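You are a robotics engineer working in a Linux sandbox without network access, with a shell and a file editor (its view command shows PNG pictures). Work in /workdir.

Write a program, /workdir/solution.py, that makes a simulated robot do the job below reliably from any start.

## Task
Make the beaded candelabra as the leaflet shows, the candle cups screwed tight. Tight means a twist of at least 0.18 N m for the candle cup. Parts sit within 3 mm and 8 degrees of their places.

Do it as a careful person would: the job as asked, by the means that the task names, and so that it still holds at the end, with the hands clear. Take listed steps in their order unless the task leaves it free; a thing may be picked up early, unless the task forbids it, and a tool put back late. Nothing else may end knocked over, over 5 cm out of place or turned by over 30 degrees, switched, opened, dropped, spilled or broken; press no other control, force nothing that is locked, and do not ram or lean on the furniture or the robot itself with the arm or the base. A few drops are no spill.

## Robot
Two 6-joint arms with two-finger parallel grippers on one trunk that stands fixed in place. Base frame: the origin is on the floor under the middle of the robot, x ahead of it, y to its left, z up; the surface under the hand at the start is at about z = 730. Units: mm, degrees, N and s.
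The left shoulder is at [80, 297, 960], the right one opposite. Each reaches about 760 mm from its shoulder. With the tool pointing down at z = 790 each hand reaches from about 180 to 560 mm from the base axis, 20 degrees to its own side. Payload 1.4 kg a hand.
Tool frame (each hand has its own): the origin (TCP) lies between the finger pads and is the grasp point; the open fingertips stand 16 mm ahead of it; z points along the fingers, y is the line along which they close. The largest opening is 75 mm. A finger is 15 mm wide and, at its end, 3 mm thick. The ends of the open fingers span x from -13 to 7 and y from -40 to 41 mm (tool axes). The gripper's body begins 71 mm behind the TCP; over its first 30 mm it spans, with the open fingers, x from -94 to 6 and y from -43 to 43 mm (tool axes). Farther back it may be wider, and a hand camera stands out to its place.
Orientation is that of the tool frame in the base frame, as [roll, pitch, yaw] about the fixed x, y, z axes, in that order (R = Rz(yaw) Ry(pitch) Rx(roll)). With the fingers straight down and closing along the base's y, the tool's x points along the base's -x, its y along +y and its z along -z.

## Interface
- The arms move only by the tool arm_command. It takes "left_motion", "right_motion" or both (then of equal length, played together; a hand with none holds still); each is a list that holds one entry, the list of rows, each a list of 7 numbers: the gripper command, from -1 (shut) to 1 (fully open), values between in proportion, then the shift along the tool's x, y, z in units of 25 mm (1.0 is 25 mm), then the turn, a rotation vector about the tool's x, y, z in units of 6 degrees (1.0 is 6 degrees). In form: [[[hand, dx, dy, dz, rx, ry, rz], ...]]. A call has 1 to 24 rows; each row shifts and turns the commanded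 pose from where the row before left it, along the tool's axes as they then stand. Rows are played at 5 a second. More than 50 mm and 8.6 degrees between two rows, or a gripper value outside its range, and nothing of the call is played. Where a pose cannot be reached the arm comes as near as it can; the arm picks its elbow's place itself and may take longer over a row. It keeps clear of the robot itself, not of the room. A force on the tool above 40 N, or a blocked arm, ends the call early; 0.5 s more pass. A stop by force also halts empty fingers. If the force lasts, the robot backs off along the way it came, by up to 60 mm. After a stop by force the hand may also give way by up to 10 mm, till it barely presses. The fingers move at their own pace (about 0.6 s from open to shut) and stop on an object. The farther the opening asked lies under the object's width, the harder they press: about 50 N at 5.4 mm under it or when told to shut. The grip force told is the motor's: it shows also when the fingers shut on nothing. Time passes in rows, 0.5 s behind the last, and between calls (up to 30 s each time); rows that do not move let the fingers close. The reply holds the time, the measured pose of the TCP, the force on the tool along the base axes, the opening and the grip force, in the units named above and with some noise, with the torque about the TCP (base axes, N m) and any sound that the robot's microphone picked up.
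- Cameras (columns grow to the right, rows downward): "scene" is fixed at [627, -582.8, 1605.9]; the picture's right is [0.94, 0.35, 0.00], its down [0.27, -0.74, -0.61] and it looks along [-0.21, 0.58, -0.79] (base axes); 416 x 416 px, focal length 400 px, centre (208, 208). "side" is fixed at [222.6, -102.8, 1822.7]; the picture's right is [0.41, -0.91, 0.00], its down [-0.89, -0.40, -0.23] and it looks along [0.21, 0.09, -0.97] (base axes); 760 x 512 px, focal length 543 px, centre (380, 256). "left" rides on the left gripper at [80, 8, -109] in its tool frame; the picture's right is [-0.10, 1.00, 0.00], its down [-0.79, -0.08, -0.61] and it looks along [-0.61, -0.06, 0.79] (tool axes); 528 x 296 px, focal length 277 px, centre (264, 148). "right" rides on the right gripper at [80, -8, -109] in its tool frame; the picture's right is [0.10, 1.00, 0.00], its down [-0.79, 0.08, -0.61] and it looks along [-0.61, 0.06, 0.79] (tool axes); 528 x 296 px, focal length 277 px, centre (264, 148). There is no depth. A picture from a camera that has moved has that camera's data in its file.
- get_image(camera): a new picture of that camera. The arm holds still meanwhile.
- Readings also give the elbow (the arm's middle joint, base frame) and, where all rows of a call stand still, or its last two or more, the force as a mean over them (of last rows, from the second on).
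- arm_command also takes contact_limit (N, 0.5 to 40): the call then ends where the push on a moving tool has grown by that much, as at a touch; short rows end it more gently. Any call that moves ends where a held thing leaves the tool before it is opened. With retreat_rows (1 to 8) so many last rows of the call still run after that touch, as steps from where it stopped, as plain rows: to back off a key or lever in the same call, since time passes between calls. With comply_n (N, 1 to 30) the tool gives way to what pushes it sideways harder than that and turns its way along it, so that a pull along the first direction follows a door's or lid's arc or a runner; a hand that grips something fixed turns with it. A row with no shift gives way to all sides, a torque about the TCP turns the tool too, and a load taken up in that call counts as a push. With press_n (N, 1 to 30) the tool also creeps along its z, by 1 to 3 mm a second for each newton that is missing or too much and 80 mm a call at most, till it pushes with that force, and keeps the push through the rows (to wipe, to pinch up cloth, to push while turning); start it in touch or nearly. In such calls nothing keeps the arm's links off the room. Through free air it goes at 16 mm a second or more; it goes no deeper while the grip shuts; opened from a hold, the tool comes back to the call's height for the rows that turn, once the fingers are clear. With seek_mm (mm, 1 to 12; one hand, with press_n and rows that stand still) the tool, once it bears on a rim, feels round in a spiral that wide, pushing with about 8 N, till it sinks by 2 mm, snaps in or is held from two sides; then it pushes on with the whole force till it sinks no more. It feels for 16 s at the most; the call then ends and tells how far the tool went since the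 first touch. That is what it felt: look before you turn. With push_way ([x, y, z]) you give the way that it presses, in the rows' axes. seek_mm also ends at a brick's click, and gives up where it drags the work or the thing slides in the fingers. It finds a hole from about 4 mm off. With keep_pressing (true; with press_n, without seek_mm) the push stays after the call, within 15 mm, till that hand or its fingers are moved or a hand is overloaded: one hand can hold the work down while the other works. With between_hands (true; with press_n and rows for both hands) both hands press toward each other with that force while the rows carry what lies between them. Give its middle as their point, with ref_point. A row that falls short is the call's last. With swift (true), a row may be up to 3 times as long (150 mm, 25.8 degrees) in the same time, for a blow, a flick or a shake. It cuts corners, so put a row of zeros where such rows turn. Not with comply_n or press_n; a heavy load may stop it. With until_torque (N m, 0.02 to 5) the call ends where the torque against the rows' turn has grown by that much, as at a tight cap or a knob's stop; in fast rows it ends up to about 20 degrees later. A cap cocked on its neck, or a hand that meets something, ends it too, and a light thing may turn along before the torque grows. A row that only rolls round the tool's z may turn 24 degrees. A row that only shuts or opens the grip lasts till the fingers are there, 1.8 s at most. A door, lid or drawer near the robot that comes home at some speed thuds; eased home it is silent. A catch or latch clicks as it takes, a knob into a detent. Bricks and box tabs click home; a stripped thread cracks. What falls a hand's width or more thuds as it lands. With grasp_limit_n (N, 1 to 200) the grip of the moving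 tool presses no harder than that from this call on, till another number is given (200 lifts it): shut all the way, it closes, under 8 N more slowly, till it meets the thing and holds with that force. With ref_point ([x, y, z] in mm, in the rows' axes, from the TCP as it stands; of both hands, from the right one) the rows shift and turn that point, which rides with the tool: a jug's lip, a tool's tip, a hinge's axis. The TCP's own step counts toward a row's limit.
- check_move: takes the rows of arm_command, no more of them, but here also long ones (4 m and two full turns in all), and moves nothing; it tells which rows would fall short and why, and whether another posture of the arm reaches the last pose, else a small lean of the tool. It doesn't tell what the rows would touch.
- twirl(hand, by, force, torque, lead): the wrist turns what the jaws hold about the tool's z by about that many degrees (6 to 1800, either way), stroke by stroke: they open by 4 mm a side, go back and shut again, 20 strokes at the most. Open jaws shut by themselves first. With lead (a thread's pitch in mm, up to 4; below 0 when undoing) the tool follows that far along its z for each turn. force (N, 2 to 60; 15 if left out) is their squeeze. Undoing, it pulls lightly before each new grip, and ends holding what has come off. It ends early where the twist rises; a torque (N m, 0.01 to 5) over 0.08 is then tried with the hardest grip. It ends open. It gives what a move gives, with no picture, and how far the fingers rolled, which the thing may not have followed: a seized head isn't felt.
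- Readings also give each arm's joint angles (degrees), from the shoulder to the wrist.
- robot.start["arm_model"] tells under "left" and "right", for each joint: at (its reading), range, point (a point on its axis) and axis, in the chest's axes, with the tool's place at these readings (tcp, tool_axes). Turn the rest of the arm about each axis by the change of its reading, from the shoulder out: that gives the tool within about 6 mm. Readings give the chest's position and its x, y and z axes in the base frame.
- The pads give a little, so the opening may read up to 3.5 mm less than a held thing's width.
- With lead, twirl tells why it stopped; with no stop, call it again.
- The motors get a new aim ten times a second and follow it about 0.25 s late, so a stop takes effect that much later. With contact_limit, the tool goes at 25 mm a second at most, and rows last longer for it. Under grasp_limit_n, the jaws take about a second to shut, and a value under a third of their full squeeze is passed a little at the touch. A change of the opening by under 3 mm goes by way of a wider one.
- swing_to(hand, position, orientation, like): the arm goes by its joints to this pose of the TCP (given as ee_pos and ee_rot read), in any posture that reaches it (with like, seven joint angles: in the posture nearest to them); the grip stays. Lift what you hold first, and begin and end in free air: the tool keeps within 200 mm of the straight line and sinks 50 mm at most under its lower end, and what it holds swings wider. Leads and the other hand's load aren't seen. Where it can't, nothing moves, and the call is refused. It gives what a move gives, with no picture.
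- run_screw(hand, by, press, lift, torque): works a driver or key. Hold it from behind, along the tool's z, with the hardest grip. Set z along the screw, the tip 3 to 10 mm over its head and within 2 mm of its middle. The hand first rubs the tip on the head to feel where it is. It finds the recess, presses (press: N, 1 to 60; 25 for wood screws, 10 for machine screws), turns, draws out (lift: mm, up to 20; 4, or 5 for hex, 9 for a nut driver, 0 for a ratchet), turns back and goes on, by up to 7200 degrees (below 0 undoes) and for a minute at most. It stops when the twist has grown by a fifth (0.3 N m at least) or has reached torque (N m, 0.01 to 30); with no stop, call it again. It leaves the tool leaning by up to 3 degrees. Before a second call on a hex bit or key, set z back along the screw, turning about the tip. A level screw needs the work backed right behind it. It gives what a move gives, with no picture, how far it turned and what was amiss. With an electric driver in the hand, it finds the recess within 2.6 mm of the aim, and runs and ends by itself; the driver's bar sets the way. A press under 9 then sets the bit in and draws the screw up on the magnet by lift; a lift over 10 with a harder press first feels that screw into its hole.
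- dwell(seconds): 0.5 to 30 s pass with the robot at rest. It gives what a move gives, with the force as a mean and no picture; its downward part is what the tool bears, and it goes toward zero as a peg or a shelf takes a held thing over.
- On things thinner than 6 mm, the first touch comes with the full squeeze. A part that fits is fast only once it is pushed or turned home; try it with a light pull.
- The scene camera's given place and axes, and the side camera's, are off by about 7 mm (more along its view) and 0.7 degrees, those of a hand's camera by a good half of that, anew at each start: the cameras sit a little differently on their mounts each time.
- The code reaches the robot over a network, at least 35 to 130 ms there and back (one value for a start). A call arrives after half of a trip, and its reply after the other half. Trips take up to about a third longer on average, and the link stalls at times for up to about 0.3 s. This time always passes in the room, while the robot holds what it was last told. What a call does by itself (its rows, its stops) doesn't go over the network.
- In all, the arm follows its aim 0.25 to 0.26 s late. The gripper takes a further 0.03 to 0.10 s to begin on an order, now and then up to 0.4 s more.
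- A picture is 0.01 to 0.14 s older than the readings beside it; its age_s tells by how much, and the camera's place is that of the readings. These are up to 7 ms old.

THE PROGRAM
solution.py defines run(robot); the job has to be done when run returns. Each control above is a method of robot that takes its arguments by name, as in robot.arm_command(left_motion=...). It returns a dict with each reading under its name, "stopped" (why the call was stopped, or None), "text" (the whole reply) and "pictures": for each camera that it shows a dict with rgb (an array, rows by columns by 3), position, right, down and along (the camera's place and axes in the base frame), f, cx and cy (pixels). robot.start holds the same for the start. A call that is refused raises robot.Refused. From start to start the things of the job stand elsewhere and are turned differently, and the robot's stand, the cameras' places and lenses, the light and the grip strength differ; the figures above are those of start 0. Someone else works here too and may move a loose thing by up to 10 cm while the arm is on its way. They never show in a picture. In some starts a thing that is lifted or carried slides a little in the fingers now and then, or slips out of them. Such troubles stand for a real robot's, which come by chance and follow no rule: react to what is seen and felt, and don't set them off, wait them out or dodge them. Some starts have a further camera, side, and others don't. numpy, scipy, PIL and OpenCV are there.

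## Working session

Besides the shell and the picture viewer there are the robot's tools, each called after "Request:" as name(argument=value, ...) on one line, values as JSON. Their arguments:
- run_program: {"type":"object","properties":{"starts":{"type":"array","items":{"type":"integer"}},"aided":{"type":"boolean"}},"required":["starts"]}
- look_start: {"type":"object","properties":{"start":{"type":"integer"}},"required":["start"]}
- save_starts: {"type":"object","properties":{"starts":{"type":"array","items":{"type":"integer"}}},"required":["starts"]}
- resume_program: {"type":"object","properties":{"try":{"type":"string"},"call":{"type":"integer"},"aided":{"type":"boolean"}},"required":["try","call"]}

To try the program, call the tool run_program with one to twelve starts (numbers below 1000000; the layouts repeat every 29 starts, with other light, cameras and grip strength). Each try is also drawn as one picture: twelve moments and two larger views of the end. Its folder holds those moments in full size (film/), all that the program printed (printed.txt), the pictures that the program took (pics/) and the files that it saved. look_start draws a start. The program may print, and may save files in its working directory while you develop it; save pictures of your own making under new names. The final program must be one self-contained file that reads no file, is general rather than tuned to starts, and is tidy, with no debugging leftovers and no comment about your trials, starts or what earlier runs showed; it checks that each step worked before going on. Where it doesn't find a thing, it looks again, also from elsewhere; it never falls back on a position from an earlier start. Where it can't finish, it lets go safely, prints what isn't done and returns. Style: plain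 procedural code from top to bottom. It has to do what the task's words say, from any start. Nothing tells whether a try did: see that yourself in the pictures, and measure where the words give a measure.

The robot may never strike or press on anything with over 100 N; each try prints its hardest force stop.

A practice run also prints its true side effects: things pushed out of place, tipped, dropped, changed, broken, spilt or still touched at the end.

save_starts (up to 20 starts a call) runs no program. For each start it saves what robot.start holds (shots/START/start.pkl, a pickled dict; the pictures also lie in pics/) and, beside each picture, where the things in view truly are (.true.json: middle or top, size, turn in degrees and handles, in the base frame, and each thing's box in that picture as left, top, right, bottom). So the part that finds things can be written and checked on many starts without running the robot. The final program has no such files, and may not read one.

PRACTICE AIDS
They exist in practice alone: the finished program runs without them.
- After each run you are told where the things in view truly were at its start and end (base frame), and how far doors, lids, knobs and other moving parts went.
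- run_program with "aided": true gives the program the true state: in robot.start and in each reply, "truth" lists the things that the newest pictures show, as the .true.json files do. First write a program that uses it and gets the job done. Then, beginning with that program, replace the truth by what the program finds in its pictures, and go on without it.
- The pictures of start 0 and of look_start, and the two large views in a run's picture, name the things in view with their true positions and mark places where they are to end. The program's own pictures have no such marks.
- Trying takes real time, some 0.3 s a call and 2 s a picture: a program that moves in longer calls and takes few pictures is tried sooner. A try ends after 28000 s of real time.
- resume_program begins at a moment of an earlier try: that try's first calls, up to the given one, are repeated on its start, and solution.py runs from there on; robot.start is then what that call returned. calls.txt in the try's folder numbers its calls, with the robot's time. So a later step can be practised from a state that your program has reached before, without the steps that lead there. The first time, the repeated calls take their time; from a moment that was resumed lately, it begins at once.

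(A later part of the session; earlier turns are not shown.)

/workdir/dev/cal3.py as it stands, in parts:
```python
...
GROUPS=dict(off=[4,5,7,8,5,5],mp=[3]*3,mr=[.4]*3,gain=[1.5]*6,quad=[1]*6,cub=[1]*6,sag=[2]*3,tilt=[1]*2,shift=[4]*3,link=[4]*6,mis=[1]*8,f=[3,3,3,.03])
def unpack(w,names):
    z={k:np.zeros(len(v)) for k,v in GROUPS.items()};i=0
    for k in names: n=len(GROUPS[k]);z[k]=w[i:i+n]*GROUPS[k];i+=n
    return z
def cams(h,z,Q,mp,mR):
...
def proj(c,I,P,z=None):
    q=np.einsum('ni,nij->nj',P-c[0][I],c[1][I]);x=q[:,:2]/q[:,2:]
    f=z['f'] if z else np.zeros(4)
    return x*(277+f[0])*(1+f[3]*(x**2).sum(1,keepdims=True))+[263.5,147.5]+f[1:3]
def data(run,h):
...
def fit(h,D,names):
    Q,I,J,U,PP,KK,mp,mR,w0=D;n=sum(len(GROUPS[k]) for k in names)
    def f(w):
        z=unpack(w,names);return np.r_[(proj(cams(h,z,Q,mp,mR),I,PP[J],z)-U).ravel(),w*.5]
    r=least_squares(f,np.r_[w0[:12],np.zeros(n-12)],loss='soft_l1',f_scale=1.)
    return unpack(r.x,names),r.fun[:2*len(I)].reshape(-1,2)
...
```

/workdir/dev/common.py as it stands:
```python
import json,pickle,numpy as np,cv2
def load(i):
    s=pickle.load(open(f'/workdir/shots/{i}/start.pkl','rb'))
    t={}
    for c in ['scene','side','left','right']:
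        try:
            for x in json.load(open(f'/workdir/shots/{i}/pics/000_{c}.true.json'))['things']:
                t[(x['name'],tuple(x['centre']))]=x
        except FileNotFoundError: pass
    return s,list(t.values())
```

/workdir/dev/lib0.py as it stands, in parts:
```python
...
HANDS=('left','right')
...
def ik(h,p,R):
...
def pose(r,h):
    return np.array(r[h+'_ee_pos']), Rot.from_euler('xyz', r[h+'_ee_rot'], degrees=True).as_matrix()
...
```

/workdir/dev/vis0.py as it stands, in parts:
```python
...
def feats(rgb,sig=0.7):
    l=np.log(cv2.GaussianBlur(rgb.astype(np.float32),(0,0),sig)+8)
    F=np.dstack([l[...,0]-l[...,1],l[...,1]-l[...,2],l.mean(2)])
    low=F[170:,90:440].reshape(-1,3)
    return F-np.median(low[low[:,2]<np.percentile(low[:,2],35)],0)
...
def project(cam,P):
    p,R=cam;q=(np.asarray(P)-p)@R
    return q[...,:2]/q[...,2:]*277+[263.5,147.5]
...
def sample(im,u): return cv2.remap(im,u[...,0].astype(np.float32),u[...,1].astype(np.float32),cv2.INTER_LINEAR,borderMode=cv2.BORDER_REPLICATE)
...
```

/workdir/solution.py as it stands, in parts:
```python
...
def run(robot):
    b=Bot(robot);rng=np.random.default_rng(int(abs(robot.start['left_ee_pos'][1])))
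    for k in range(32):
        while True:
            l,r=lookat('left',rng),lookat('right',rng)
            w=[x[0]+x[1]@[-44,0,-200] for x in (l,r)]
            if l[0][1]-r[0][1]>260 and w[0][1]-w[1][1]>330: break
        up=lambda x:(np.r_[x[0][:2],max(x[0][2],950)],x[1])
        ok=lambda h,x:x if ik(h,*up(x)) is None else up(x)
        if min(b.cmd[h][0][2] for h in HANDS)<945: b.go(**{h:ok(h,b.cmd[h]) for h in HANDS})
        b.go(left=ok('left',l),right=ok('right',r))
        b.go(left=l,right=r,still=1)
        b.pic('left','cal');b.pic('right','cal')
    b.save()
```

View /workdir/pics/a.png

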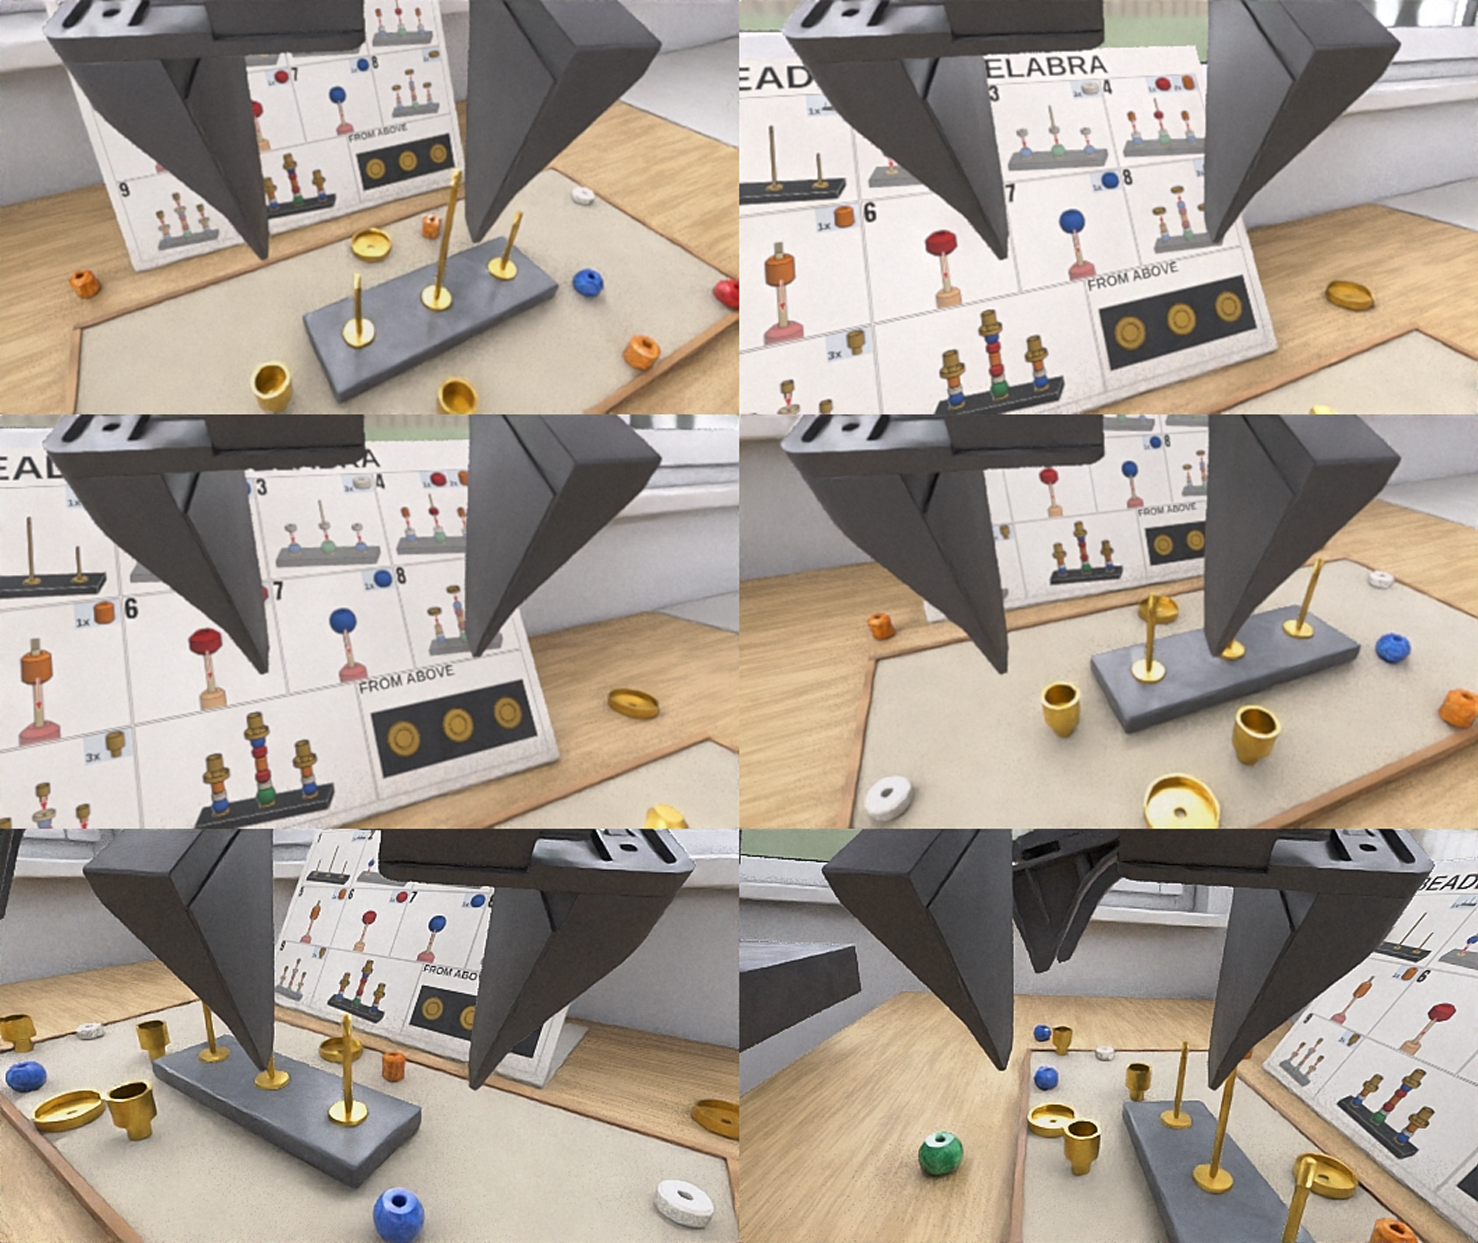

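```bash
cd /workdir; cat > dev/cal4.py <<'E'
import sys;sys.path.insert(0,'dev')
import cal3
from cal3 import *
GROUPS['tilt']=[2,2];GROUPS['shift']=[8,8,8]
B=['off','mp','mr']
models=[['tilt'],['shift'],['tilt','shift'],['tilt','shift','sag'],['tilt','shift','gain'],['tilt','shift','link'],['tilt','shift','mis'],['tilt','shift','f'],['tilt','shift','gain','link','mis','sag','f']]
print(models)
for run in sys.argv[1:]:
    for h in HANDS:
        D=data(run,h)
        F=[fit(h,D,B+m) for m in models]
        print(run,h,len(D[1]),np.array([np.mean(abs(f[1])) for f in F]))
        z=F[-1][0];print('     ',*[f'{k}{z[k]}' for k in ('off','tilt','shift','gain','sag','mp')])
E
time python3 dev/cal4.py runs/006_*
```

```text
[['tilt'], ['shift'], ['tilt', 'shift'], ['tilt', 'shift', 'sag'], ['tilt', 'shift', 'gain'], ['tilt', 'shift', 'link'], ['tilt', 'shift', 'mis'], ['tilt', 'shift', 'f'], ['tilt', 'shift', 'gain', 'link', 'mis', 'sag', 'f']]
runs/006_start10 left 158 [1.25 0.46 0.44 0.41 0.37 0.38 0.4  0.43 0.33]
      off[ 0.11  0.03  0.59 -5.07 -0.68 -2.71] tilt[-0.53 -0.19] shift[-14.59   5.11   0.82] gain[ 0.24 -0.13 -0.27 -0.25 -0.25 -0.09] sag[ 0.3  -0.94  0.26] mp[ 2.99  2.01 -5.91]
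runs/006_start10 right 129 [0.83 0.69 0.61 0.6  0.6  0.6  0.59 0.61 0.57]
      off[ 0.01  0.56  0.28 -1.83  0.07  0.14] tilt[-0.33 -0.46] shift[-4.43 -0.94  2.25] gain[-0.06 -0.22 -0.25 -0.33 -0.2  -0.11] sag[-0.08  0.2  -0.39] mp[-1.46 -3.02 -0.77]
runs/006_start13 left 153 [0.62 0.69 0.48 0.47 0.47 0.45 0.46 0.48 0.4 ]
      off[ 0.03  0.59  0.51  0.05 -0.52 -4.48] tilt[-0.02 -1.43] shift[-1.13  3.89 -4.01] gain[ 0.12 -0.15 -0.43 -0.53 -0.38  0.12] sag[ 0.14 -0.57  0.45] mp[ 2.62  1.79 -3.63]
runs/006_start13 right 145 [1.   0.68 0.59 0.56 0.56 0.55 0.59 0.57 0.52]
      off[ 1.12  0.94 -0.33  3.16 -3.6  -0.18] tilt[-0.03 -0.92] shift[11.22  2.25 -4.72] gain[ 0.1   0.85  0.03  0.06 -0.31  0.08] sag[-0.56  0.41  0.67] mp[-1.79  1.23  4.99]
runs/006_start17 left 201 [0.67 0.53 0.47 0.44 0.44 0.44 0.46 0.45 0.41]
      off[-0.43  1.06  0.13 -2.69  1.06 -0.65] tilt[ 0.02 -0.8 ] shift[-12.72  -0.06   7.32] gain[-0.27 -0.32 -0.01  0.45 -0.5   0.05] sag[ 0.49 -0.42  1.31] mp[ 3.82  0.33 -1.46]
runs/006_start17 right 162 [0.71 0.68 0.64 0.64 0.64 0.63 0.6  0.63 0.56]
      off[-0.56  1.45 -1.08  1.66 -0.44 -2.77] tilt[-0.25 -0.48] shift[ 6.45  2.61 -3.85] gain[ 0.37  1.16 -0.   -0.02  0.03  0.29] sag[-1.61  0.62  0.22] mp[-3.96 -2.01 -2.59]
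runs/006_start22 left 165 [0.64 0.6  0.56 0.55 0.54 0.53 0.54 0.56 0.49]
      off[ 0.72  0.28 -0.95 -0.11 -0.94  4.25] tilt[0.59 0.01] shift[-1.86 -5.53  3.97] gain[ 0.2  -0.4   0.5   0.49  0.03  0.19] sag[ 1.26 -0.24  0.88] mp[ 9.84 -0.98 -3.37]
runs/006_start22 right 159 [0.78 0.54 0.53 0.51 0.48 0.48 0.51 0.5  0.45]
      off[-0.36 -0.2   0.47  2.28  0.23  0.83] tilt[-0.1  -0.24] shift[ 8.82 -0.33 -5.73] gain[ 0.15  0.8  -0.09 -0.03 -0.03  0.03] sag[-0.52 -0.06  0.46] mp[-3.98  3.79 -4.31]
runs/006_start34 left 152 [0.59 0.48 0.4  0.4  0.4  0.4  0.39 0.39 0.36]
      off[ 0.31  0.88 -0.33 -1.26  0.55  0.57] tilt[ 0.29 -0.73] shift[-10.62  -2.16  -1.57] gain[-0.12  0.54 -0.44 -0.4  -0.31 -0.16] sag[-0.87  1.07 -0.07] mp[ 2.51  2.58 -1.22]
runs/006_start34 right 141 [1.23 0.54 0.48 0.45 0.45 0.44 0.47 0.48 0.4 ]
      off[-0.02  0.52  0.61 -5.06  0.2  -3.15] tilt[-0.3  -0.15] shift[-11.08   2.03   5.79] gain[ 0.28  0.42  0.05  0.29  0.25 -0.07] sag[-0.28 -0.24  0.45] mp[-4.53 -1.98  3.85]
runs/006_start9 left 203 [0.77 0.48 0.45 0.44 0.43 0.43 0.44 0.44 0.4 ]
      off[ 0.44  0.73 -0.05  2.97 -1.08  1.03] tilt[-0.11 -1.01] shift[11.05  0.89  2.73] gain[ 0.08 -0.75  0.42  0.61 -0.33  0.09] sag[ 1.78 -1.23  1.75] mp[ 1.48 -4.75 -7.3 ]
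runs/006_start9 right 143 [1.52 0.7  0.69 0.68 0.61 0.62 0.66 0.65 0.56]
      off[-0.38  1.32 -2.43  7.62 -1.37 -1.05] tilt[-0.08 -0.42] shift[ 20.28   2.73 -10.82] gain[-0.17  0.54  0.11 -0.41 -0.74  0.01] sag[-0.56  0.3   0.16] mp[-1.16 -2.26 -0.48]
real	0m5.918s
user	0m8.737s
sys	0m0.068s
```

```bash
cd /workdir; cat > dev/cal4.py <<'E'
import sys;sys.path.insert(0,'dev')
import cal3
from cal3 import *
GROUPS['tilt']=[1,1];GROUPS['shift']=[15,15,15];GROUPS['gain']=[.5]*6;GROUPS['sag']=[1]*3;GROUPS['mp']=[2.5]*3
B=['off','mp','mr']
for run in sys.argv[1:]:
    for h in HANDS:
        D=data(run,h);Q,I,J,U,PP,KK,mp,mR,w0=D
        z,r=fit(h,D,B+['shift','tilt','gain','sag'])
        s,T=common.load(int(run.split('start')[1]));q0=ik(h,*pose(s,h))
        z2=dict(z);z2['mp']=0*z['mp'];z2['mr']=0*z['mr']
        zero=unpack(np.zeros(0),[])
        QQ=np.vstack([q0,Q])
        a=cams(h,z2,QQ,np.zeros(3),np.eye(3));b=cams(h,zero,QQ,np.zeros(3),np.eye(3))
        d=a[0]-b[0]
        print(run,h,np.mean(abs(r)).round(2),'off',z['off'],'sh',z['shift'],'tilt',z['tilt'],'mp',z['mp'],'start err',d[0],'mean',d[1:].mean(0),'sd',d[1:].std(0))
E
time python3 dev/cal4.py runs/006_*
```

```text
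runs/006_start10 left 0.37 off [-0.02 -0.86  1.07 -4.56 -0.53 -2.9 ] sh [-15.36   5.27   1.26] tilt [-0.4  -0.11] mp [ 2.57  2.02 -8.19] start err [-3.19 -6.62  1.44] mean [-2.65 -0.58  5.97] sd [1.82 3.89 2.53]
runs/006_start10 right 0.6 off [ 0.22  0.92  0.67 -2.44  0.25  0.05] sh [-6.4  -2.84  5.53] tilt [-0.04 -0.8 ] mp [-0.47 -2.54 -1.43] start err [-0.93  1.79  0.46] mean [-0.62  0.15  2.75] sd [1.06 1.43 1.29]
runs/006_start13 left 0.45 off [ 0.12  0.79  0.65 -0.91 -0.47 -4.57] sh [-1.37  3.2  -0.79] tilt [ 0.07 -1.35] mp [ 3.27  1.63 -1.96] start err [-0.86 -2.39 -1.36] mean [-2.71  0.11 -0.5 ] sd [1.4  1.31 0.83]
runs/006_start13 right 0.54 off [ 1.26  0.38  0.25  2.98 -3.91 -0.06] sh [11.69  3.59 -4.92] tilt [-0.11 -0.81] mp [-1.51  0.22  4.47] start err [ 4.9  -8.29 -4.92] mean [-0.1  -2.31 -4.46] sd [1.51 3.2  2.51]
runs/006_start17 left 0.44 off [-0.45  0.49  0.24 -2.49  1.32 -0.66] sh [-10.6   -1.44   3.15] tilt [ 0.16 -0.63] mp [ 2.63  1.03 -1.81] start err [-1.44 -5.65 -0.02] mean [-1.77 -0.35  3.79] sd [0.64 2.07 0.86]
runs/006_start17 right 0.63 off [-0.1   0.77 -0.17  1.18  0.03 -2.64] sh [4.29 1.02 0.13] tilt [-0.13 -0.61] mp [-2.04 -1.05 -0.71] start err [ 0.85 -2.77  0.38] mean [ 1.42 -1.81 -0.41] sd [0.91 1.02 1.01]
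runs/006_start22 left 0.52 off [ 0.48  0.33  0.   -0.86 -1.19  4.2 ] sh [-2.56 -3.01  5.  ] tilt [ 0.24 -0.36] mp [10.46 -2.43 -0.67] start err [ 0.66 -2.14  4.23] mean [ 2.38 -1.73  4.99] sd [1.48 1.41 0.98]
runs/006_start22 right 0.47 off [-0.28 -0.21  0.66  1.95  0.52  0.88] sh [ 9.86 -0.26 -2.04] tilt [-0.08 -0.18] mp [-3.37  4.74 -0.41] start err [ 0.71 -4.17 -1.2 ] mean [-0.49 -2.01 -3.61] sd [0.7  2.89 1.3 ]
runs/006_start34 left 0.39 off [-0.02  0.91 -0.39 -1.31  0.43  0.55] sh [-8.57 -1.62  1.49] tilt [ 0.18 -0.66] mp [2.75 1.75 1.13] start err [-1.38 -3.48  0.12] mean [-1.15 -0.92  2.36] sd [0.41 1.68 1.  ]
runs/006_start34 right 0.44 off [-0.16  0.14  1.03 -4.73  0.92 -2.99] sh [-14.06   1.83   6.97] tilt [-0.24 -0.34] mp [-2.67 -0.73  6.06] start err [0.54 6.74 0.85] mean [0.83 4.47 6.93] sd [2.49 4.55 2.72]
runs/006_start9 left 0.42 off [ 0.08  0.85  0.61  2.35 -0.43  0.81] sh [12.32  0.56  0.71] tilt [-0.2  -1.11] mp [ 1.33 -3.79 -6.86] start err [1.06 4.7  1.53] mean [ 1.04  2.25 -1.23] sd [0.88 3.15 1.22]
runs/006_start9 right 0.62 off [ 0.22  0.42 -0.71  7.04 -1.48 -0.88] sh [22.14  4.1  -4.9 ] tilt [-0.17 -0.37] mp [-1.69 -1.    5.37] start err [  2.53 -11.64   1.8 ] mean [-0.23 -4.46 -3.82] sd [2.66 6.42 4.56]
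real	0m1.166s
user	0m1.717s
sys	0m0.048s
```

```bash
cd /workdir; cat > dev/geo.py <<'E'
import sys;sys.path.insert(0,'dev')
import cal3
from cal3 import *
GROUPS['tilt']=[1,1];GROUPS['shift']=[15,15,15];GROUPS['gain']=[.5]*6;GROUPS['sag']=[1]*3;GROUPS['mp']=[4]*3
def views(run):
    L=pickle.load(open(run+'/log.pkl','rb'));out=[];Z={}
    for h in HANDS:
        D=data(run,h);Q,I,J,U,PP,KK,mp,mR,w0=D
        z,r=fit(h,D,['off','mp','mr','shift','tilt','gain','sag']);Z[h]=z
        c=cams(h,z,Q,mp,mR)
        V=[x for x in L if x['cam']==h and x['tag']=='cal']
        out+=[(V[i]['pic']['rgb'],(c[0][i],c[1][i])) for i in range(len(V))]
    return out,Z
def ortho(V,G,maxd=400):
    S=[]
    for rgb,c in V:
        q=(G-c[0])@c[1];u=project(c,G)
        F=feats(rgb);dark=cv2.dilate(cv2.morphologyEx(((F[...,2]<0.3)&(np.hypot(F[...,0],F[...,1])<0.15)).astype(np.uint8),cv2.MORPH_OPEN,np.ones((7,7))),np.ones((7,7)))
        im=sample(rgb,u).astype(np.float32)
        im[(q[...,2]<30)|(np.linalg.norm(q,axis=-1)>maxd)|(u<0).any(-1)|(u>[527,295]).any(-1)|(sample(dark,u)>0)]=np.nan
        S.append(im)
    return np.nan_to_num(np.nanmedian(S,0)).astype(np.uint8)
if __name__=='__main__':
    ims=[]
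    for run in sys.argv[1:]:
        V,Z=views(run)
        X,Y=np.meshgrid(np.arange(620,440,-.5),np.arange(240,-240,-.5),indexing='ij')
        ims.append(ortho(V,np.dstack([X,Y,0*X+755])))
    cv2.imwrite('pics/a.png',np.vstack(ims)[...,::-1])
E
time python3 dev/geo.py runs/006_start9 runs/006_start34 runs/006_start10 2>/dev/null
```

```text
real	0m14.956s
user	0m13.208s
sys	0m2.233s
```

View /workdir/pics/a.png

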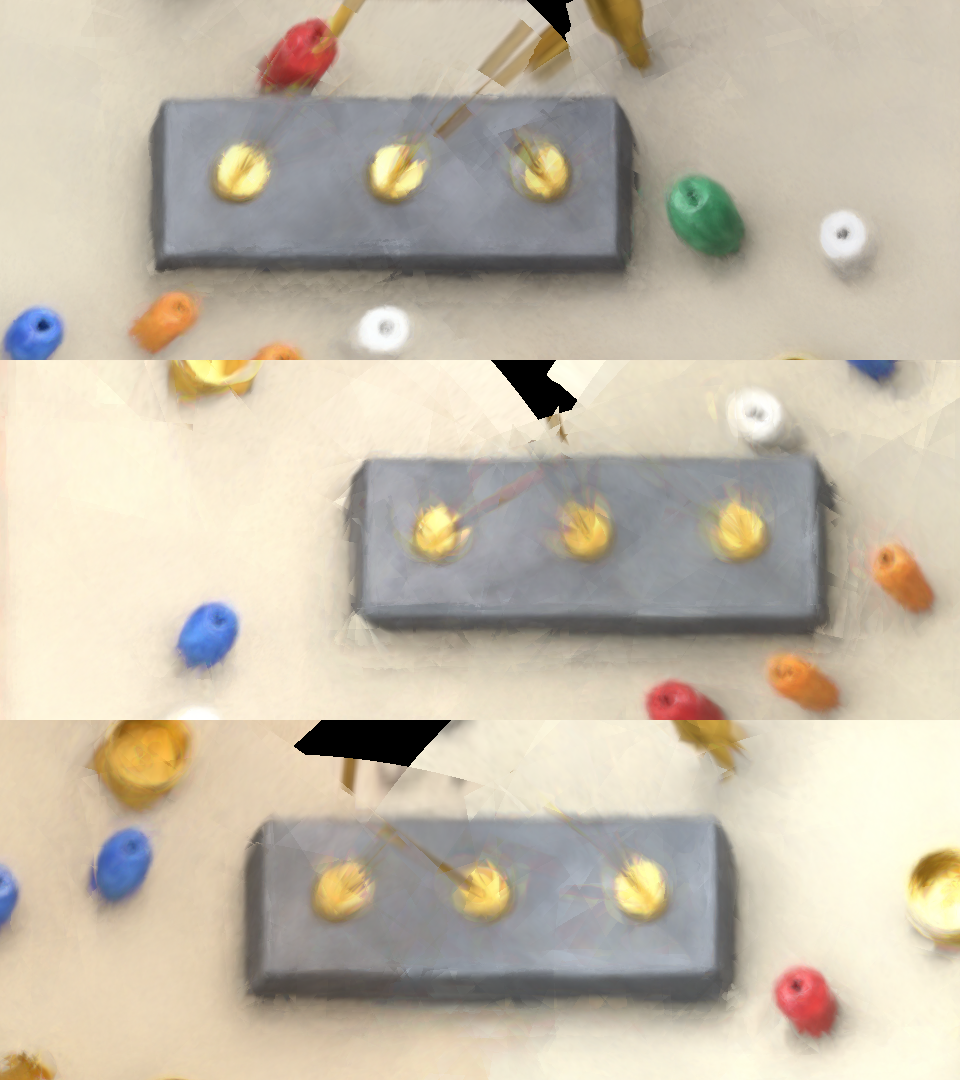

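```bash
cd /workdir; cat > dev/geo2.py <<'E'
import sys;sys.path.insert(0,'dev')
from geo import *
def brass(rgb):
    F=feats(rgb,.6);return np.clip(F[...,1]-1.3*F[...,0],0,.6).astype(np.float32)
ims=[]
for run in sys.argv[1:]:
    V,Z=views(run);B=[brass(v[0]) for v in V]
    def score(P):
        s=0;n=1e-6
        for b,(rgb,c) in zip(B,V):
            q=(P-c[0])@c[1];u=project(c,P);ok=(q[...,2]>30)&(q[...,2]<350)&(u>0).all(-1)&(u<[527,295]).all(-1)
            s=s+sample(b,u)*ok;n=n+ok
        return s/n
    X,Y=np.meshgrid(np.arange(500,570,1.),np.arange(-220,220,1.),indexing='ij')
    S=sum(score(np.dstack([X,Y,0*X+z])) for z in (770,780,790,800,810));S=cv2.GaussianBlur(S,(0,0),1.5)
    rods=[]
    for k in range(3):
        i,j=np.unravel_index(S.argmax(),S.shape);m=(np.hypot(X-X[i,j],Y-Y[i,j])<5)*np.maximum(S-.7*S.max(),0)
        rods.append([(m*X).sum()/m.sum(),(m*Y).sum()/m.sum()]);S[np.hypot(X-X[i,j],Y-Y[i,j])<30]=0
    rods=np.array(sorted(rods,key=lambda r:r[1]));print(run,rods.ravel(),np.diff(rods[:,1]))
    row=[]
    for r in rods:
        S=[]
        for rgb,c in V:
            d=r-c[0][:2];n=np.array([d[1],-d[0],0])/np.linalg.norm(d)
            Zz,T=np.meshgrid(np.arange(920,735,-.25),np.arange(-20,20,.25),indexing='ij')
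            G=np.r_[r,0]+T[...,None]*n+Zz[...,None]*[0,0,1]
            q=(G-c[0])@c[1];u=project(c,G);F=feats(rgb)
            dark=cv2.dilate(cv2.morphologyEx(((F[...,2]<0.3)&(np.hypot(F[...,0],F[...,1])<0.15)).astype(np.uint8),cv2.MORPH_OPEN,np.ones((7,7))),np.ones((7,7)))
            im=sample(rgb,u).astype(np.float32)
            im[(q[...,2]<30)|(np.linalg.norm(q,axis=-1)>300)|(u<0).any(-1)|(u>[527,295]).any(-1)|(sample(dark,u)>0)]=np.nan;S.append(im)
        im=np.nan_to_num(np.nanmedian(S,0)).astype(np.uint8)
        for z in range(740,920,10): cv2.line(im,(0,(920-z)*4),(12,(920-z)*4),(255,0,0));cv2.putText(im,str(z),(14,(920-z)*4+4),0,.35,(255,0,0))
        row.append(im)
    ims.append(np.hstack(row))
cv2.imwrite('pics/a.png',np.hstack(ims)[...,::-1])
E
time python3 dev/geo2.py runs/006_start9 runs/006_start34 runs/006_start10 2>/dev/null
```

```text
runs/006_start9 [ 501.62 -124.    529.25   44.9   529.54  123.18] [168.9   78.29]
runs/006_start34 [ 529.65 -133.45  529.79  -55.43  529.92   22.84] [78.02 78.28]
runs/006_start10 [529.08 -84.2  530.2   -4.88 529.81  72.96] [79.32 77.84]
real	0m19.789s
user	0m18.270s
sys	0m2.286s
```

View /workdir/pics/a.png

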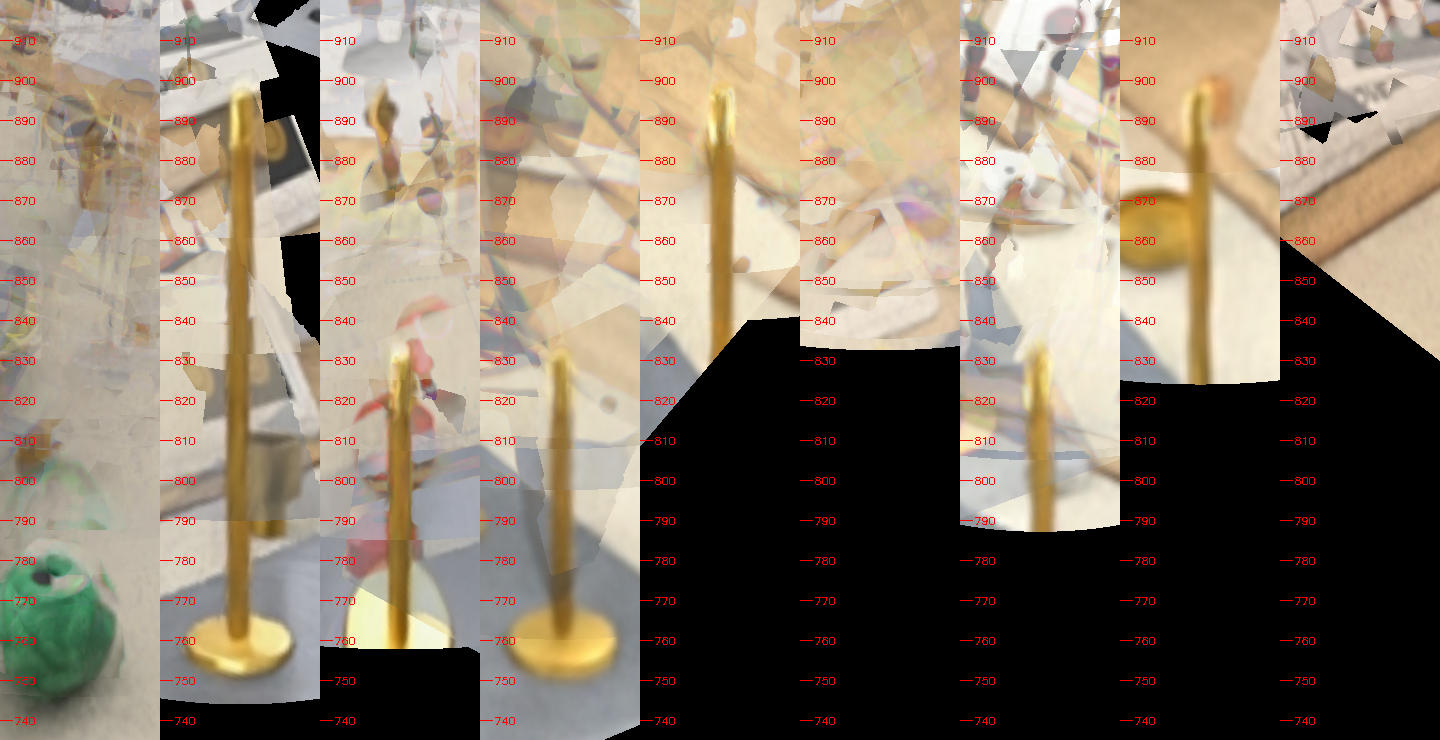

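```bash
cd /workdir; cat > dev/arm.py <<'E'
import itertools
from types import SimpleNamespace

import cv2
import numpy as np
from scipy.optimize import least_squares
from scipy.spatial.transform import Rotation

UP = np.array([0.0, 0.0, 1.0])

# ---------------------------------------------------------------- arm model

FLANGE = np.array([[0.0, 0, 1], [0, 1, 0], [-1, 0, 0]])
WRIST_TO_TCP = np.array([44.0, 0, 166.3])
# Expected size of each error of an arm: joint zeros, place and lean of its foot,
# joint gains, sag, and the place and turn of its camera.
SPREAD = np.array([1, 1, 1.5, 4, 3, 4] + [4] * 3 + [0.5] * 2 + [0.4] * 6 + [0.8] * 3 + [3] * 3 + [0.4] * 3)


def turn(vector):
    """Rotation matrix (or matrices) of a rotation vector in degrees."""
    return Rotation.from_rotvec(vector, degrees=True).as_matrix()


def about(axis, angle):
    return turn(np.multiply.outer(angle, np.eye(3)[axis]))


def angle_of(R):
    return Rotation.from_matrix(R).as_rotvec(degrees=True)


def attitude(heading, tilt):
    """Tool axes with level jaws, the fingers leaning from straight down toward heading."""
    return about(2, heading) @ about(1, -tilt) @ np.diag([-1.0, 1, -1])


def forward(arm, q):
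    """Nominal pose of the TCP for joint angles q (one set or many)."""
    q = np.moveaxis(q, -1, 0)
    R = about(2, q[0])
    p = arm.shoulder + R @ [20, 0, 0]
    for angle, link in ((q[1], [0, 0, 264]), (q[2] - 90, [245, 0, 60]), (q[3], [74, 0, 0])):
        R = R @ about(1, angle)
        p = p + R @ link
    R = R @ about(2, q[4]) @ about(0, q[5]) @ FLANGE
    return p + R @ WRIST_TO_TCP, R


def inverse(arm, p, R):
    """Nominal joint angles for a pose; a pose too far away gives the stretched arm."""
    w = p - arm.shoulder - R @ WRIST_TO_TCP
    swing = np.arctan2(w[1], w[0])
    M = about(2, -np.degrees(swing)) @ R
    yaw, pitch = np.arcsin(M[1, 2]), np.arctan2(-M[2, 2], M[0, 2])
    N = (about(1, np.degrees(pitch)) @ about(2, np.degrees(yaw))).T @ M
    u, v = np.hypot(w[0], w[1]) - 20 - 74 * np.cos(pitch), w[2] + 74 * np.sin(pitch)
    upper, fore = 264, np.hypot(245, 60)
    bend = np.arccos(np.clip((u * u + v * v - upper ** 2 - fore ** 2) / (2 * upper * fore), -1, 1))
    lift = np.arctan2(u, v) - np.arctan2(fore * np.sin(bend), upper + fore * np.cos(bend))
    elbow = bend + np.arctan2(60, 245)
    return np.degrees([swing, lift, elbow, pitch - lift - elbow + np.pi / 2, yaw, np.arctan2(N[1, 0], -N[2, 0])])


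def true_joints(q, errors):
    level = np.radians(np.cumsum(q[..., 1:4], -1) - [0, 90, 90])
    hand = np.cos(level[..., 2])
    fore = np.cos(level[..., 1] - 0.24) + 0.3 * hand
    q = q + errors[:6] + errors[11:17] * (q - [0, 25, 85, 50, 0, 0]) / 50
    q[..., 1:4] += errors[17:20] * np.stack([np.sin(level[..., 0]) + 0.7 * fore - 1, fore - 1, hand - 0.3], -1)
    return q


def true_pose(arm, q, errors):
    """Where the tool truly is when its joints read q."""
    lean = turn([errors[9], errors[10], 0])
    p, R = forward(arm, true_joints(q, errors))
    middle = forward(arm, true_joints(arm.middle, errors))[0]
    return (p - middle) @ lean.T + forward(arm, arm.middle)[0] + errors[6:9], lean @ R


def camera_pose(arm, q, errors):
    p, R = true_pose(arm, q, errors)
    return p + R @ (arm.mount[0] + errors[20:23]), R @ arm.mount[1] @ turn(errors[23:26])


def joints_for(arm, p, R):
    """Joint readings at which the tool truly has this pose, or None if it is out of reach."""
    q = inverse(arm, p, R)
    goal = (p, R)
    for _ in range(8):
        reached = true_pose(arm, q, arm.errors)
        if np.linalg.norm(reached[0] - p) < 0.1 and np.abs(reached[1] - R).max() < 0.001:
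            t = true_joints(q, arm.errors)
            fits = all(low < min(a, b) and max(a, b) < high for a, b, (low, high) in zip(q, t, LIMITS))
            return q if fits else None
        goal = forward(arm, q)
        q = inverse(arm, goal[0] + p - reached[0], R @ reached[1].T @ goal[1])
    return None


LIMITS = [(-100, 100), (-20, 110), (20, 170), (-80, 84), (-80, 80), (-114, 114)]


def reading(reply, name):
    return (np.array(reply[name + "_ee_pos"]),
            Rotation.from_euler("xyz", reply[name + "_ee_rot"], degrees=True).as_matrix())


def given_camera(picture):
    axes = np.array([picture["right"], picture["down"], picture["along"]]).T
    return np.array(picture["position"]), Rotation.from_matrix(axes).as_matrix()


def make_arm(robot, name):
    side = 1 if name == "left" else -1
    p, R = reading(robot.start, name)
    place, axes = given_camera(robot.start["pictures"][name])
    arm = SimpleNamespace(robot=robot, name=name, side=side, shoulder=np.array([60.0, 300 * side, 960]),
                          mount=(R.T @ (place - p), R.T @ axes), errors=np.zeros(len(SPREAD)),
                          aim=(p, R), grip=1.0, reply=robot.start)
    arm.middle = inverse(arm, np.array([420.0, 120 * side, 850]), attitude(-25 * side, 0))
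    return arm


def joints_now(arm):
    return inverse(arm, *reading(arm.reply, arm.name))


def pose_now(arm):
    return true_pose(arm, joints_now(arm), arm.errors)


def pose_aimed(arm):
    return true_pose(arm, inverse(arm, *arm.aim), arm.errors)
E
cat > dev/mov.py <<'E'


# ---------------------------------------------------------------- moving

def play(arm, poses, **options):
    """Send the hand through nominal poses, one a row. Tells why it stopped early, else None."""
    for first in range(0, len(poses), 24):
        rows = []
        for p, R in poses[first:first + 24]:
            shift, spin = arm.aim[1].T @ (p - arm.aim[0]) / 25, angle_of(arm.aim[1].T @ R) / 6
            rows.append([float(value) for value in (arm.grip, *shift, *spin)])
            arm.aim = (p, R)
        arm.reply = arm.robot.arm_command(**{arm.name + "_motion": [rows]}, **options)
        stop = arm.reply["stopped"] or ("out of reach" if "out of reach" in arm.reply["text"] else None)
        if stop or "press_n" in options or "comply_n" in options:
            arm.aim = reading(arm.reply, arm.name)
        if stop:
            return stop
    return None


def swing(arm, q, pace=40, **options):
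    """Move by the joints to the readings q."""
    start = inverse(arm, *arm.aim)
    for count in itertools.count(1):
        p, R = forward(arm, np.linspace(start, q, count + 1))
        spins = angle_of(np.swapaxes(R[:-1], 1, 2) @ R[1:])
        if np.linalg.norm(np.diff(p, axis=0), axis=1).max() < pace and np.linalg.norm(spins, axis=1).max() < 8:
            return play(arm, list(zip(p[1:], R[1:])), **options)


def line(arm, p, R=None, pace=20, rest=0, **options):
    """Move the TCP in a straight line to a true pose."""
    p0, R0 = pose_aimed(arm)
    spin = np.zeros(3) if R is None else angle_of(R @ R0.T)
    count = int(max(np.linalg.norm(p - p0) / pace, np.linalg.norm(spin) / 7)) + 1
    path = [joints_for(arm, p0 + (p - p0) * s, turn(spin * s) @ R0) for s in np.arange(1, count + 1) / count]
    if any(q is None for q in path):
        return "out of reach"
    return play(arm, [forward(arm, q) for q in path + path[-1:] * rest], **options)


def set_grip(arm, opening, rows=1, **options):
    arm.grip = np.clip(opening / 37.5 - 1, -1, 1)
    return play(arm, [arm.aim] * rows, **options)
E
cat > dev/refit.py <<'E'
import sys;sys.path.insert(0,'dev')
from arm import *
import pickle,common,cal3,json
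np.set_printoptions(precision=2,suppress=True,linewidth=220)
out={};W=[]
for s in (9,10,13,17,22,34):
    st,T=common.load(s);rob=SimpleNamespace(start=st);e={}
    for h in ('left','right'):
        arm=make_arm(rob,h);Q,I,J,U,PP,KK,mp,mR,w0=cal3.data(f'runs/006_start{s}',h)
        f=lambda w:np.r_[(cal3.proj(camera_pose(arm,Q,w*SPREAD),I,PP[J])-U).ravel(),w*.7]
        r=least_squares(f,np.zeros(26),loss='soft_l1');e[h]=(r.x*SPREAD).round(3).tolist();W.append(r.x*SPREAD)
        print(s,h,np.mean(abs(r.fun[:-26])).round(2),r.x*SPREAD)
    e['start']=s;out[round(st['left_ee_pos'][1])]=e
print(np.mean(W,0));print(np.std(W,0));print({k:v['start'] for k,v in out.items()})
open('dev/known.py','w').write('KNOWN='+repr(out)+'\n')
E
python3 dev/refit.py
```

```text
9 left 0.42 [ 0.09  0.74  0.63  2.37 -0.43  0.84  1.56  5.36  1.37 -0.16 -1.01  0.29 -0.13 -0.1   0.2  -0.22  0.15  0.29 -0.16  0.82  1.41 -3.77 -7.32 -0.45 -0.09  0.13]
9 right 0.62 [  0.21   0.11  -0.3    6.81  -1.51  -0.8    1.72 -10.38   2.66  -0.21  -0.25   0.1   -0.06  -0.37  -0.54  -0.52   0.25  -0.23   0.19   0.07  -1.7   -1.4    3.69  -0.18  -0.31  -0.22]
10 left 0.37 [-0.02 -0.79  0.99 -4.55 -0.55 -2.88 -3.33 -6.1   1.41 -0.41 -0.11  0.09  0.1  -0.29 -0.26 -0.19 -0.1   0.2  -0.19  0.22  2.51  1.8  -8.17 -0.12 -0.11 -0.26]
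10 right 0.6 [ 0.21  0.8   0.69 -2.39  0.25  0.07 -1.01  0.85 -0.08 -0.07 -0.73 -0.14 -0.07  0.03  0.05 -0.26 -0.12  0.18  0.48 -0.03 -0.29 -2.55 -1.59  0.16 -0.35 -0.11]
13 left 0.45 [ 0.13  0.7   0.65 -0.86 -0.47 -4.57 -1.08 -0.37 -2.05  0.08 -1.3   0.11  0.03  0.05  0.17 -0.3   0.02  0.42  0.11  0.61  3.22  1.61 -2.21 -0.58  0.11 -0.04]
13 right 0.54 [ 1.26  0.24  0.26  3.02 -3.93 -0.03  2.18 -4.7  -1.51 -0.13 -0.76  0.14  0.29 -0.15 -0.1  -0.21  0.01 -0.01  0.1   0.61 -1.34  0.04  4.25  0.17 -0.24 -0.23]
17 left 0.44 [-0.43  0.4   0.24 -2.44  1.3  -0.63 -0.95 -4.25  0.02  0.18 -0.56 -0.17 -0.03 -0.    0.23 -0.24  0.01  0.18  0.01  0.66  2.55  0.9  -2.15  0.06 -0.17 -0.22]
17 right 0.63 [-0.09  0.64 -0.23  1.28  0.02 -2.59  1.99 -3.05 -0.6  -0.17 -0.54  0.17  0.14  0.1   0.26 -0.09  0.18  0.08 -0.08  0.6  -1.96 -1.32 -1.02 -0.15 -0.07 -0.05]
22 left 0.52 [ 0.48  0.26  0.04 -0.86 -1.2   4.24  2.05 -1.76  1.76  0.26 -0.33  0.2  -0.09  0.16  0.24 -0.37  0.13  0.63  0.19  0.39 10.32 -2.44 -1.29 -0.03  0.07  0.23]
22 right 0.47 [-0.28 -0.22  0.63  1.97  0.51  0.85  0.05 -4.39 -1.14 -0.1  -0.16  0.18  0.08 -0.17 -0.05 -0.3   0.07  0.14 -0.21  0.44 -3.24  4.74 -0.4   0.13 -0.13 -0.3 ]
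34 left 0.39 [ 0.01  0.73 -0.24 -1.34  0.41  0.57 -0.91 -2.11 -0.79  0.2  -0.6  -0.06 -0.01 -0.01 -0.   -0.19 -0.08  0.11  0.42  0.09  2.73  1.73  0.78 -0.44  0.49  0.22]
34 right 0.44 [-0.16  0.12  0.95 -4.66  0.92 -3.05 -0.02  7.35 -0.49 -0.24 -0.33  0.07  0.05 -0.08  0.09 -0.2  -0.01  0.25 -0.19  0.62 -2.78 -0.65  5.75 -0.26 -0.63 -0.33]
[ 0.12  0.31  0.36 -0.14 -0.39 -0.66  0.19 -1.96  0.05 -0.06 -0.56  0.08  0.02 -0.07  0.02 -0.26  0.04  0.19  0.06  0.43  0.95 -0.11 -0.81 -0.14 -0.12 -0.1 ]
[0.41 0.45 0.44 3.21 1.32 2.25 1.66 4.64 1.39 0.19 0.34 0.13 0.11 0.15 0.23 0.1  0.11 0.2  0.23 0.26 3.6  2.29 4.01 0.24 0.26 0.19]
{164: 9, 123: 10, 191: 13, 120: 17, 199: 22, 144: 34}
```

```bash
cd /workdir; sed -i 's/np.array(\[420.0, 120 \* side, 850\]), attitude(-25 \* side, 0)/np.array([420.0, 280 * side, 850]), attitude(0, 0)/; s/\[0.8\] \* 3 + \[3\] \* 3/[0.8] * 3 + [4] * 3/' dev/arm.py; python3 dev/refit.py | tail -3; python3 dev/geo2.py runs/006_start13 runs/006_start17 runs/006_start22 2>/dev/null; python3 - <<'E'
import sys;sys.path.insert(0,'dev')
import common
for s in (9,10,13,17,22,34):
    st,T=common.load(s);print(s,[(x['name'][:3],*map(int,x['centre'][:2])) for x in T])
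print(st['arm_model']['left'])
E
```

```text
[ 0.12  0.31  0.36 -0.14 -0.38 -0.67  0.05 -0.4   0.79 -0.06 -0.56  0.08  0.02 -0.07  0.02 -0.25  0.04  0.19  0.05  0.41  0.92 -0.06 -0.92 -0.14 -0.12 -0.1 ]
[0.41 0.45 0.44 3.21 1.32 2.26 0.86 0.82 1.29 0.19 0.34 0.13 0.11 0.15 0.23 0.11 0.11 0.21 0.23 0.26 3.64 2.43 4.12 0.24 0.25 0.18]
{164: 9, 123: 10, 191: 13, 120: 17, 199: 22, 144: 34}
runs/006_start13 [529.23 -32.99 529.07  45.94 529.7  122.93] [78.93 76.99]
runs/006_start17 [563.77  83.   557.43 198.31 529.08 213.04] [115.31  14.72]
runs/006_start22 [530.07  17.16 529.73  95.38 529.73 173.13] [78.22 77.75]
9 [('blu', 456, 288), ('whi', 507, -179), ('ora', 462, 155), ('dri', 583, 404), ('gre', 515, -110), ('whi', 376, 125), ('red', 598, 84), ('ora', 437, 103), ('red', 341, 55), ('blu', 455, 221), ('dri', 347, 207), ('blu', 542, -316), ('whi', 459, 44), ('ora', 424, -32), ('dri', 425, -154), ('can', 617, -67)]
10 [('blu', 535, 243), ('whi', 363, -105), ('ora', 313, 152), ('dri', 424, 149), ('gre', 420, -344), ('whi', 638, 33), ('red', 287, -121), ('ora', 342, 23), ('red', 484, -160), ('blu', 553, 176), ('dri', 615, 160), ('blu', 351, -43), ('whi', 419, -75), ('ora', 736, -308), ('dri', 542, -232), ('can', 458, -264)]
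13 [('blu', 351, 144), ('whi', 348, -127), ('ora', 446, 47), ('dri', 489, 237), ('gre', 619, 85), ('whi', 342, 393), ('red', 620, 141), ('ora', 456, 160), ('red', 660, -287), ('blu', 530, 394), ('dri', 360, 276), ('blu', 341, 60), ('whi', 582, 201), ('ora', 453, -295), ('dri', 579, -170), ('can', 646, -21)]
17 [('blu', 477, 251), ('whi', 532, -210), ('ora', 462, 127), ('dri', 571, 182), ('gre', 491, 43), ('whi', 402, 93), ('red', 635, -339), ('ora', 523, 362), ('red', 468, -270), ('blu', 687, 347), ('dri', 665, 160), ('blu', 410, -349), ('whi', 508, 124), ('ora', 430, -32), ('dri', 675, 96), ('can', 676, -41)]
22 [('blu', 603, 74), ('whi', 611, -271), ('ora', 429, 366), ('dri', 546, 446), ('gre', 478, -67), ('whi', 432, 313), ('red', 460, -254), ('ora', 735, 337), ('red', 444, 35), ('blu', 535, 378), ('dri', 331, 275), ('blu', 572, -68), ('whi', 598, 124), ('ora', 424, 110), ('dri', 279, -3), ('can', 425, -134)]
34 [('blu', 421, 57), ('whi', 598, -134), ('ora', 460, -159), ('dri', 346, 25), ('gre', 597, -299), ('whi', 743, 210), ('red', 455, -337), ('ora', 373, 191), ('red', 447, -96), ('blu', 487, 133), ('dri', 635, 126), ('blu', 638, -187), ('whi', 438, 138), ('ora', 514, -209), ('dri', 639, -404), ('can', 397, -414)]
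{'at': [28.66, 11.71, 0.0, 95.7, 72.54, 90.17, 28.53], 'range': [[-148.0, 173.0], [-88.0, 118.0], [0.0, 0.0], [2.0, 175.0], [-88.0, 88.0], [2.0, 178.0], [-118.0, 118.0]], 'point': [[60.0, 300.0, -40.9], [77.5, 290.4, 0.0], [77.5, 290.4, 0.0], [124.5, 264.7, 258.5], [345.4, 144.0, 242.5], [380.2, 125.0, 168.5], [345.6, 144.0, 133.2]], 'axis': [[0.0, 0.0, -1.0], [0.4796, 0.8775, 0.0], [0.0, 0.0, 0.0], [0.4796, 0.8775, 0.0], [0.4796, 0.8775, 0.0], [0.8775, -0.4796, 0.0011], [-0.0023, -0.002, 1.0]], 'slides': [False, False, False, False, False, False, False], 'tcp': [301.9, 144.4, 2.1], 'tool_axes': [[-1.0, 0.0023, -0.0023], [0.0023, 1.0, 0.0021], [0.0023, 0.002, -1.0]]}
```

```bash
cd /workdir; sed -i 's/\[1, 1, 1.5, 4, 3, 4\] + \[4\] \* 3/[0.7, 0.7, 0.8, 4, 2.5, 3] + [1.5] * 3/' dev/arm.py; python3 dev/refit.py | tail -3; python3 -c "
import cv2,numpy as np
fs=['088_right','090_right','093_right','094_left','099_right','102_right']
ims=[cv2.imread(f'runs/005_start9/pics/{f}.png')[::-1,::-1] for f in fs]
cv2.imwrite('pics/a.png',cv2.resize(np.vstack([np.hstack(ims[i:i+2]) for i in (0,2,4)]),None,fx=1.3,fy=1.3,interpolation=cv2.INTER_CUBIC))
"
```

```text
[ 0.12  0.29  0.35 -0.12 -0.39 -0.65  0.05 -0.33  0.48 -0.06 -0.55  0.08  0.02 -0.07  0.02 -0.22  0.04  0.21  0.05  0.38  0.84 -0.14 -1.24 -0.13 -0.11 -0.11]
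[0.41 0.42 0.39 3.2  1.32 2.24 0.8  0.71 0.76 0.2  0.34 0.13 0.11 0.14 0.21 0.09 0.11 0.2  0.23 0.28 3.56 2.39 4.08 0.24 0.26 0.19]
{164: 9, 123: 10, 191: 13, 120: 17, 199: 22, 144: 34}
```

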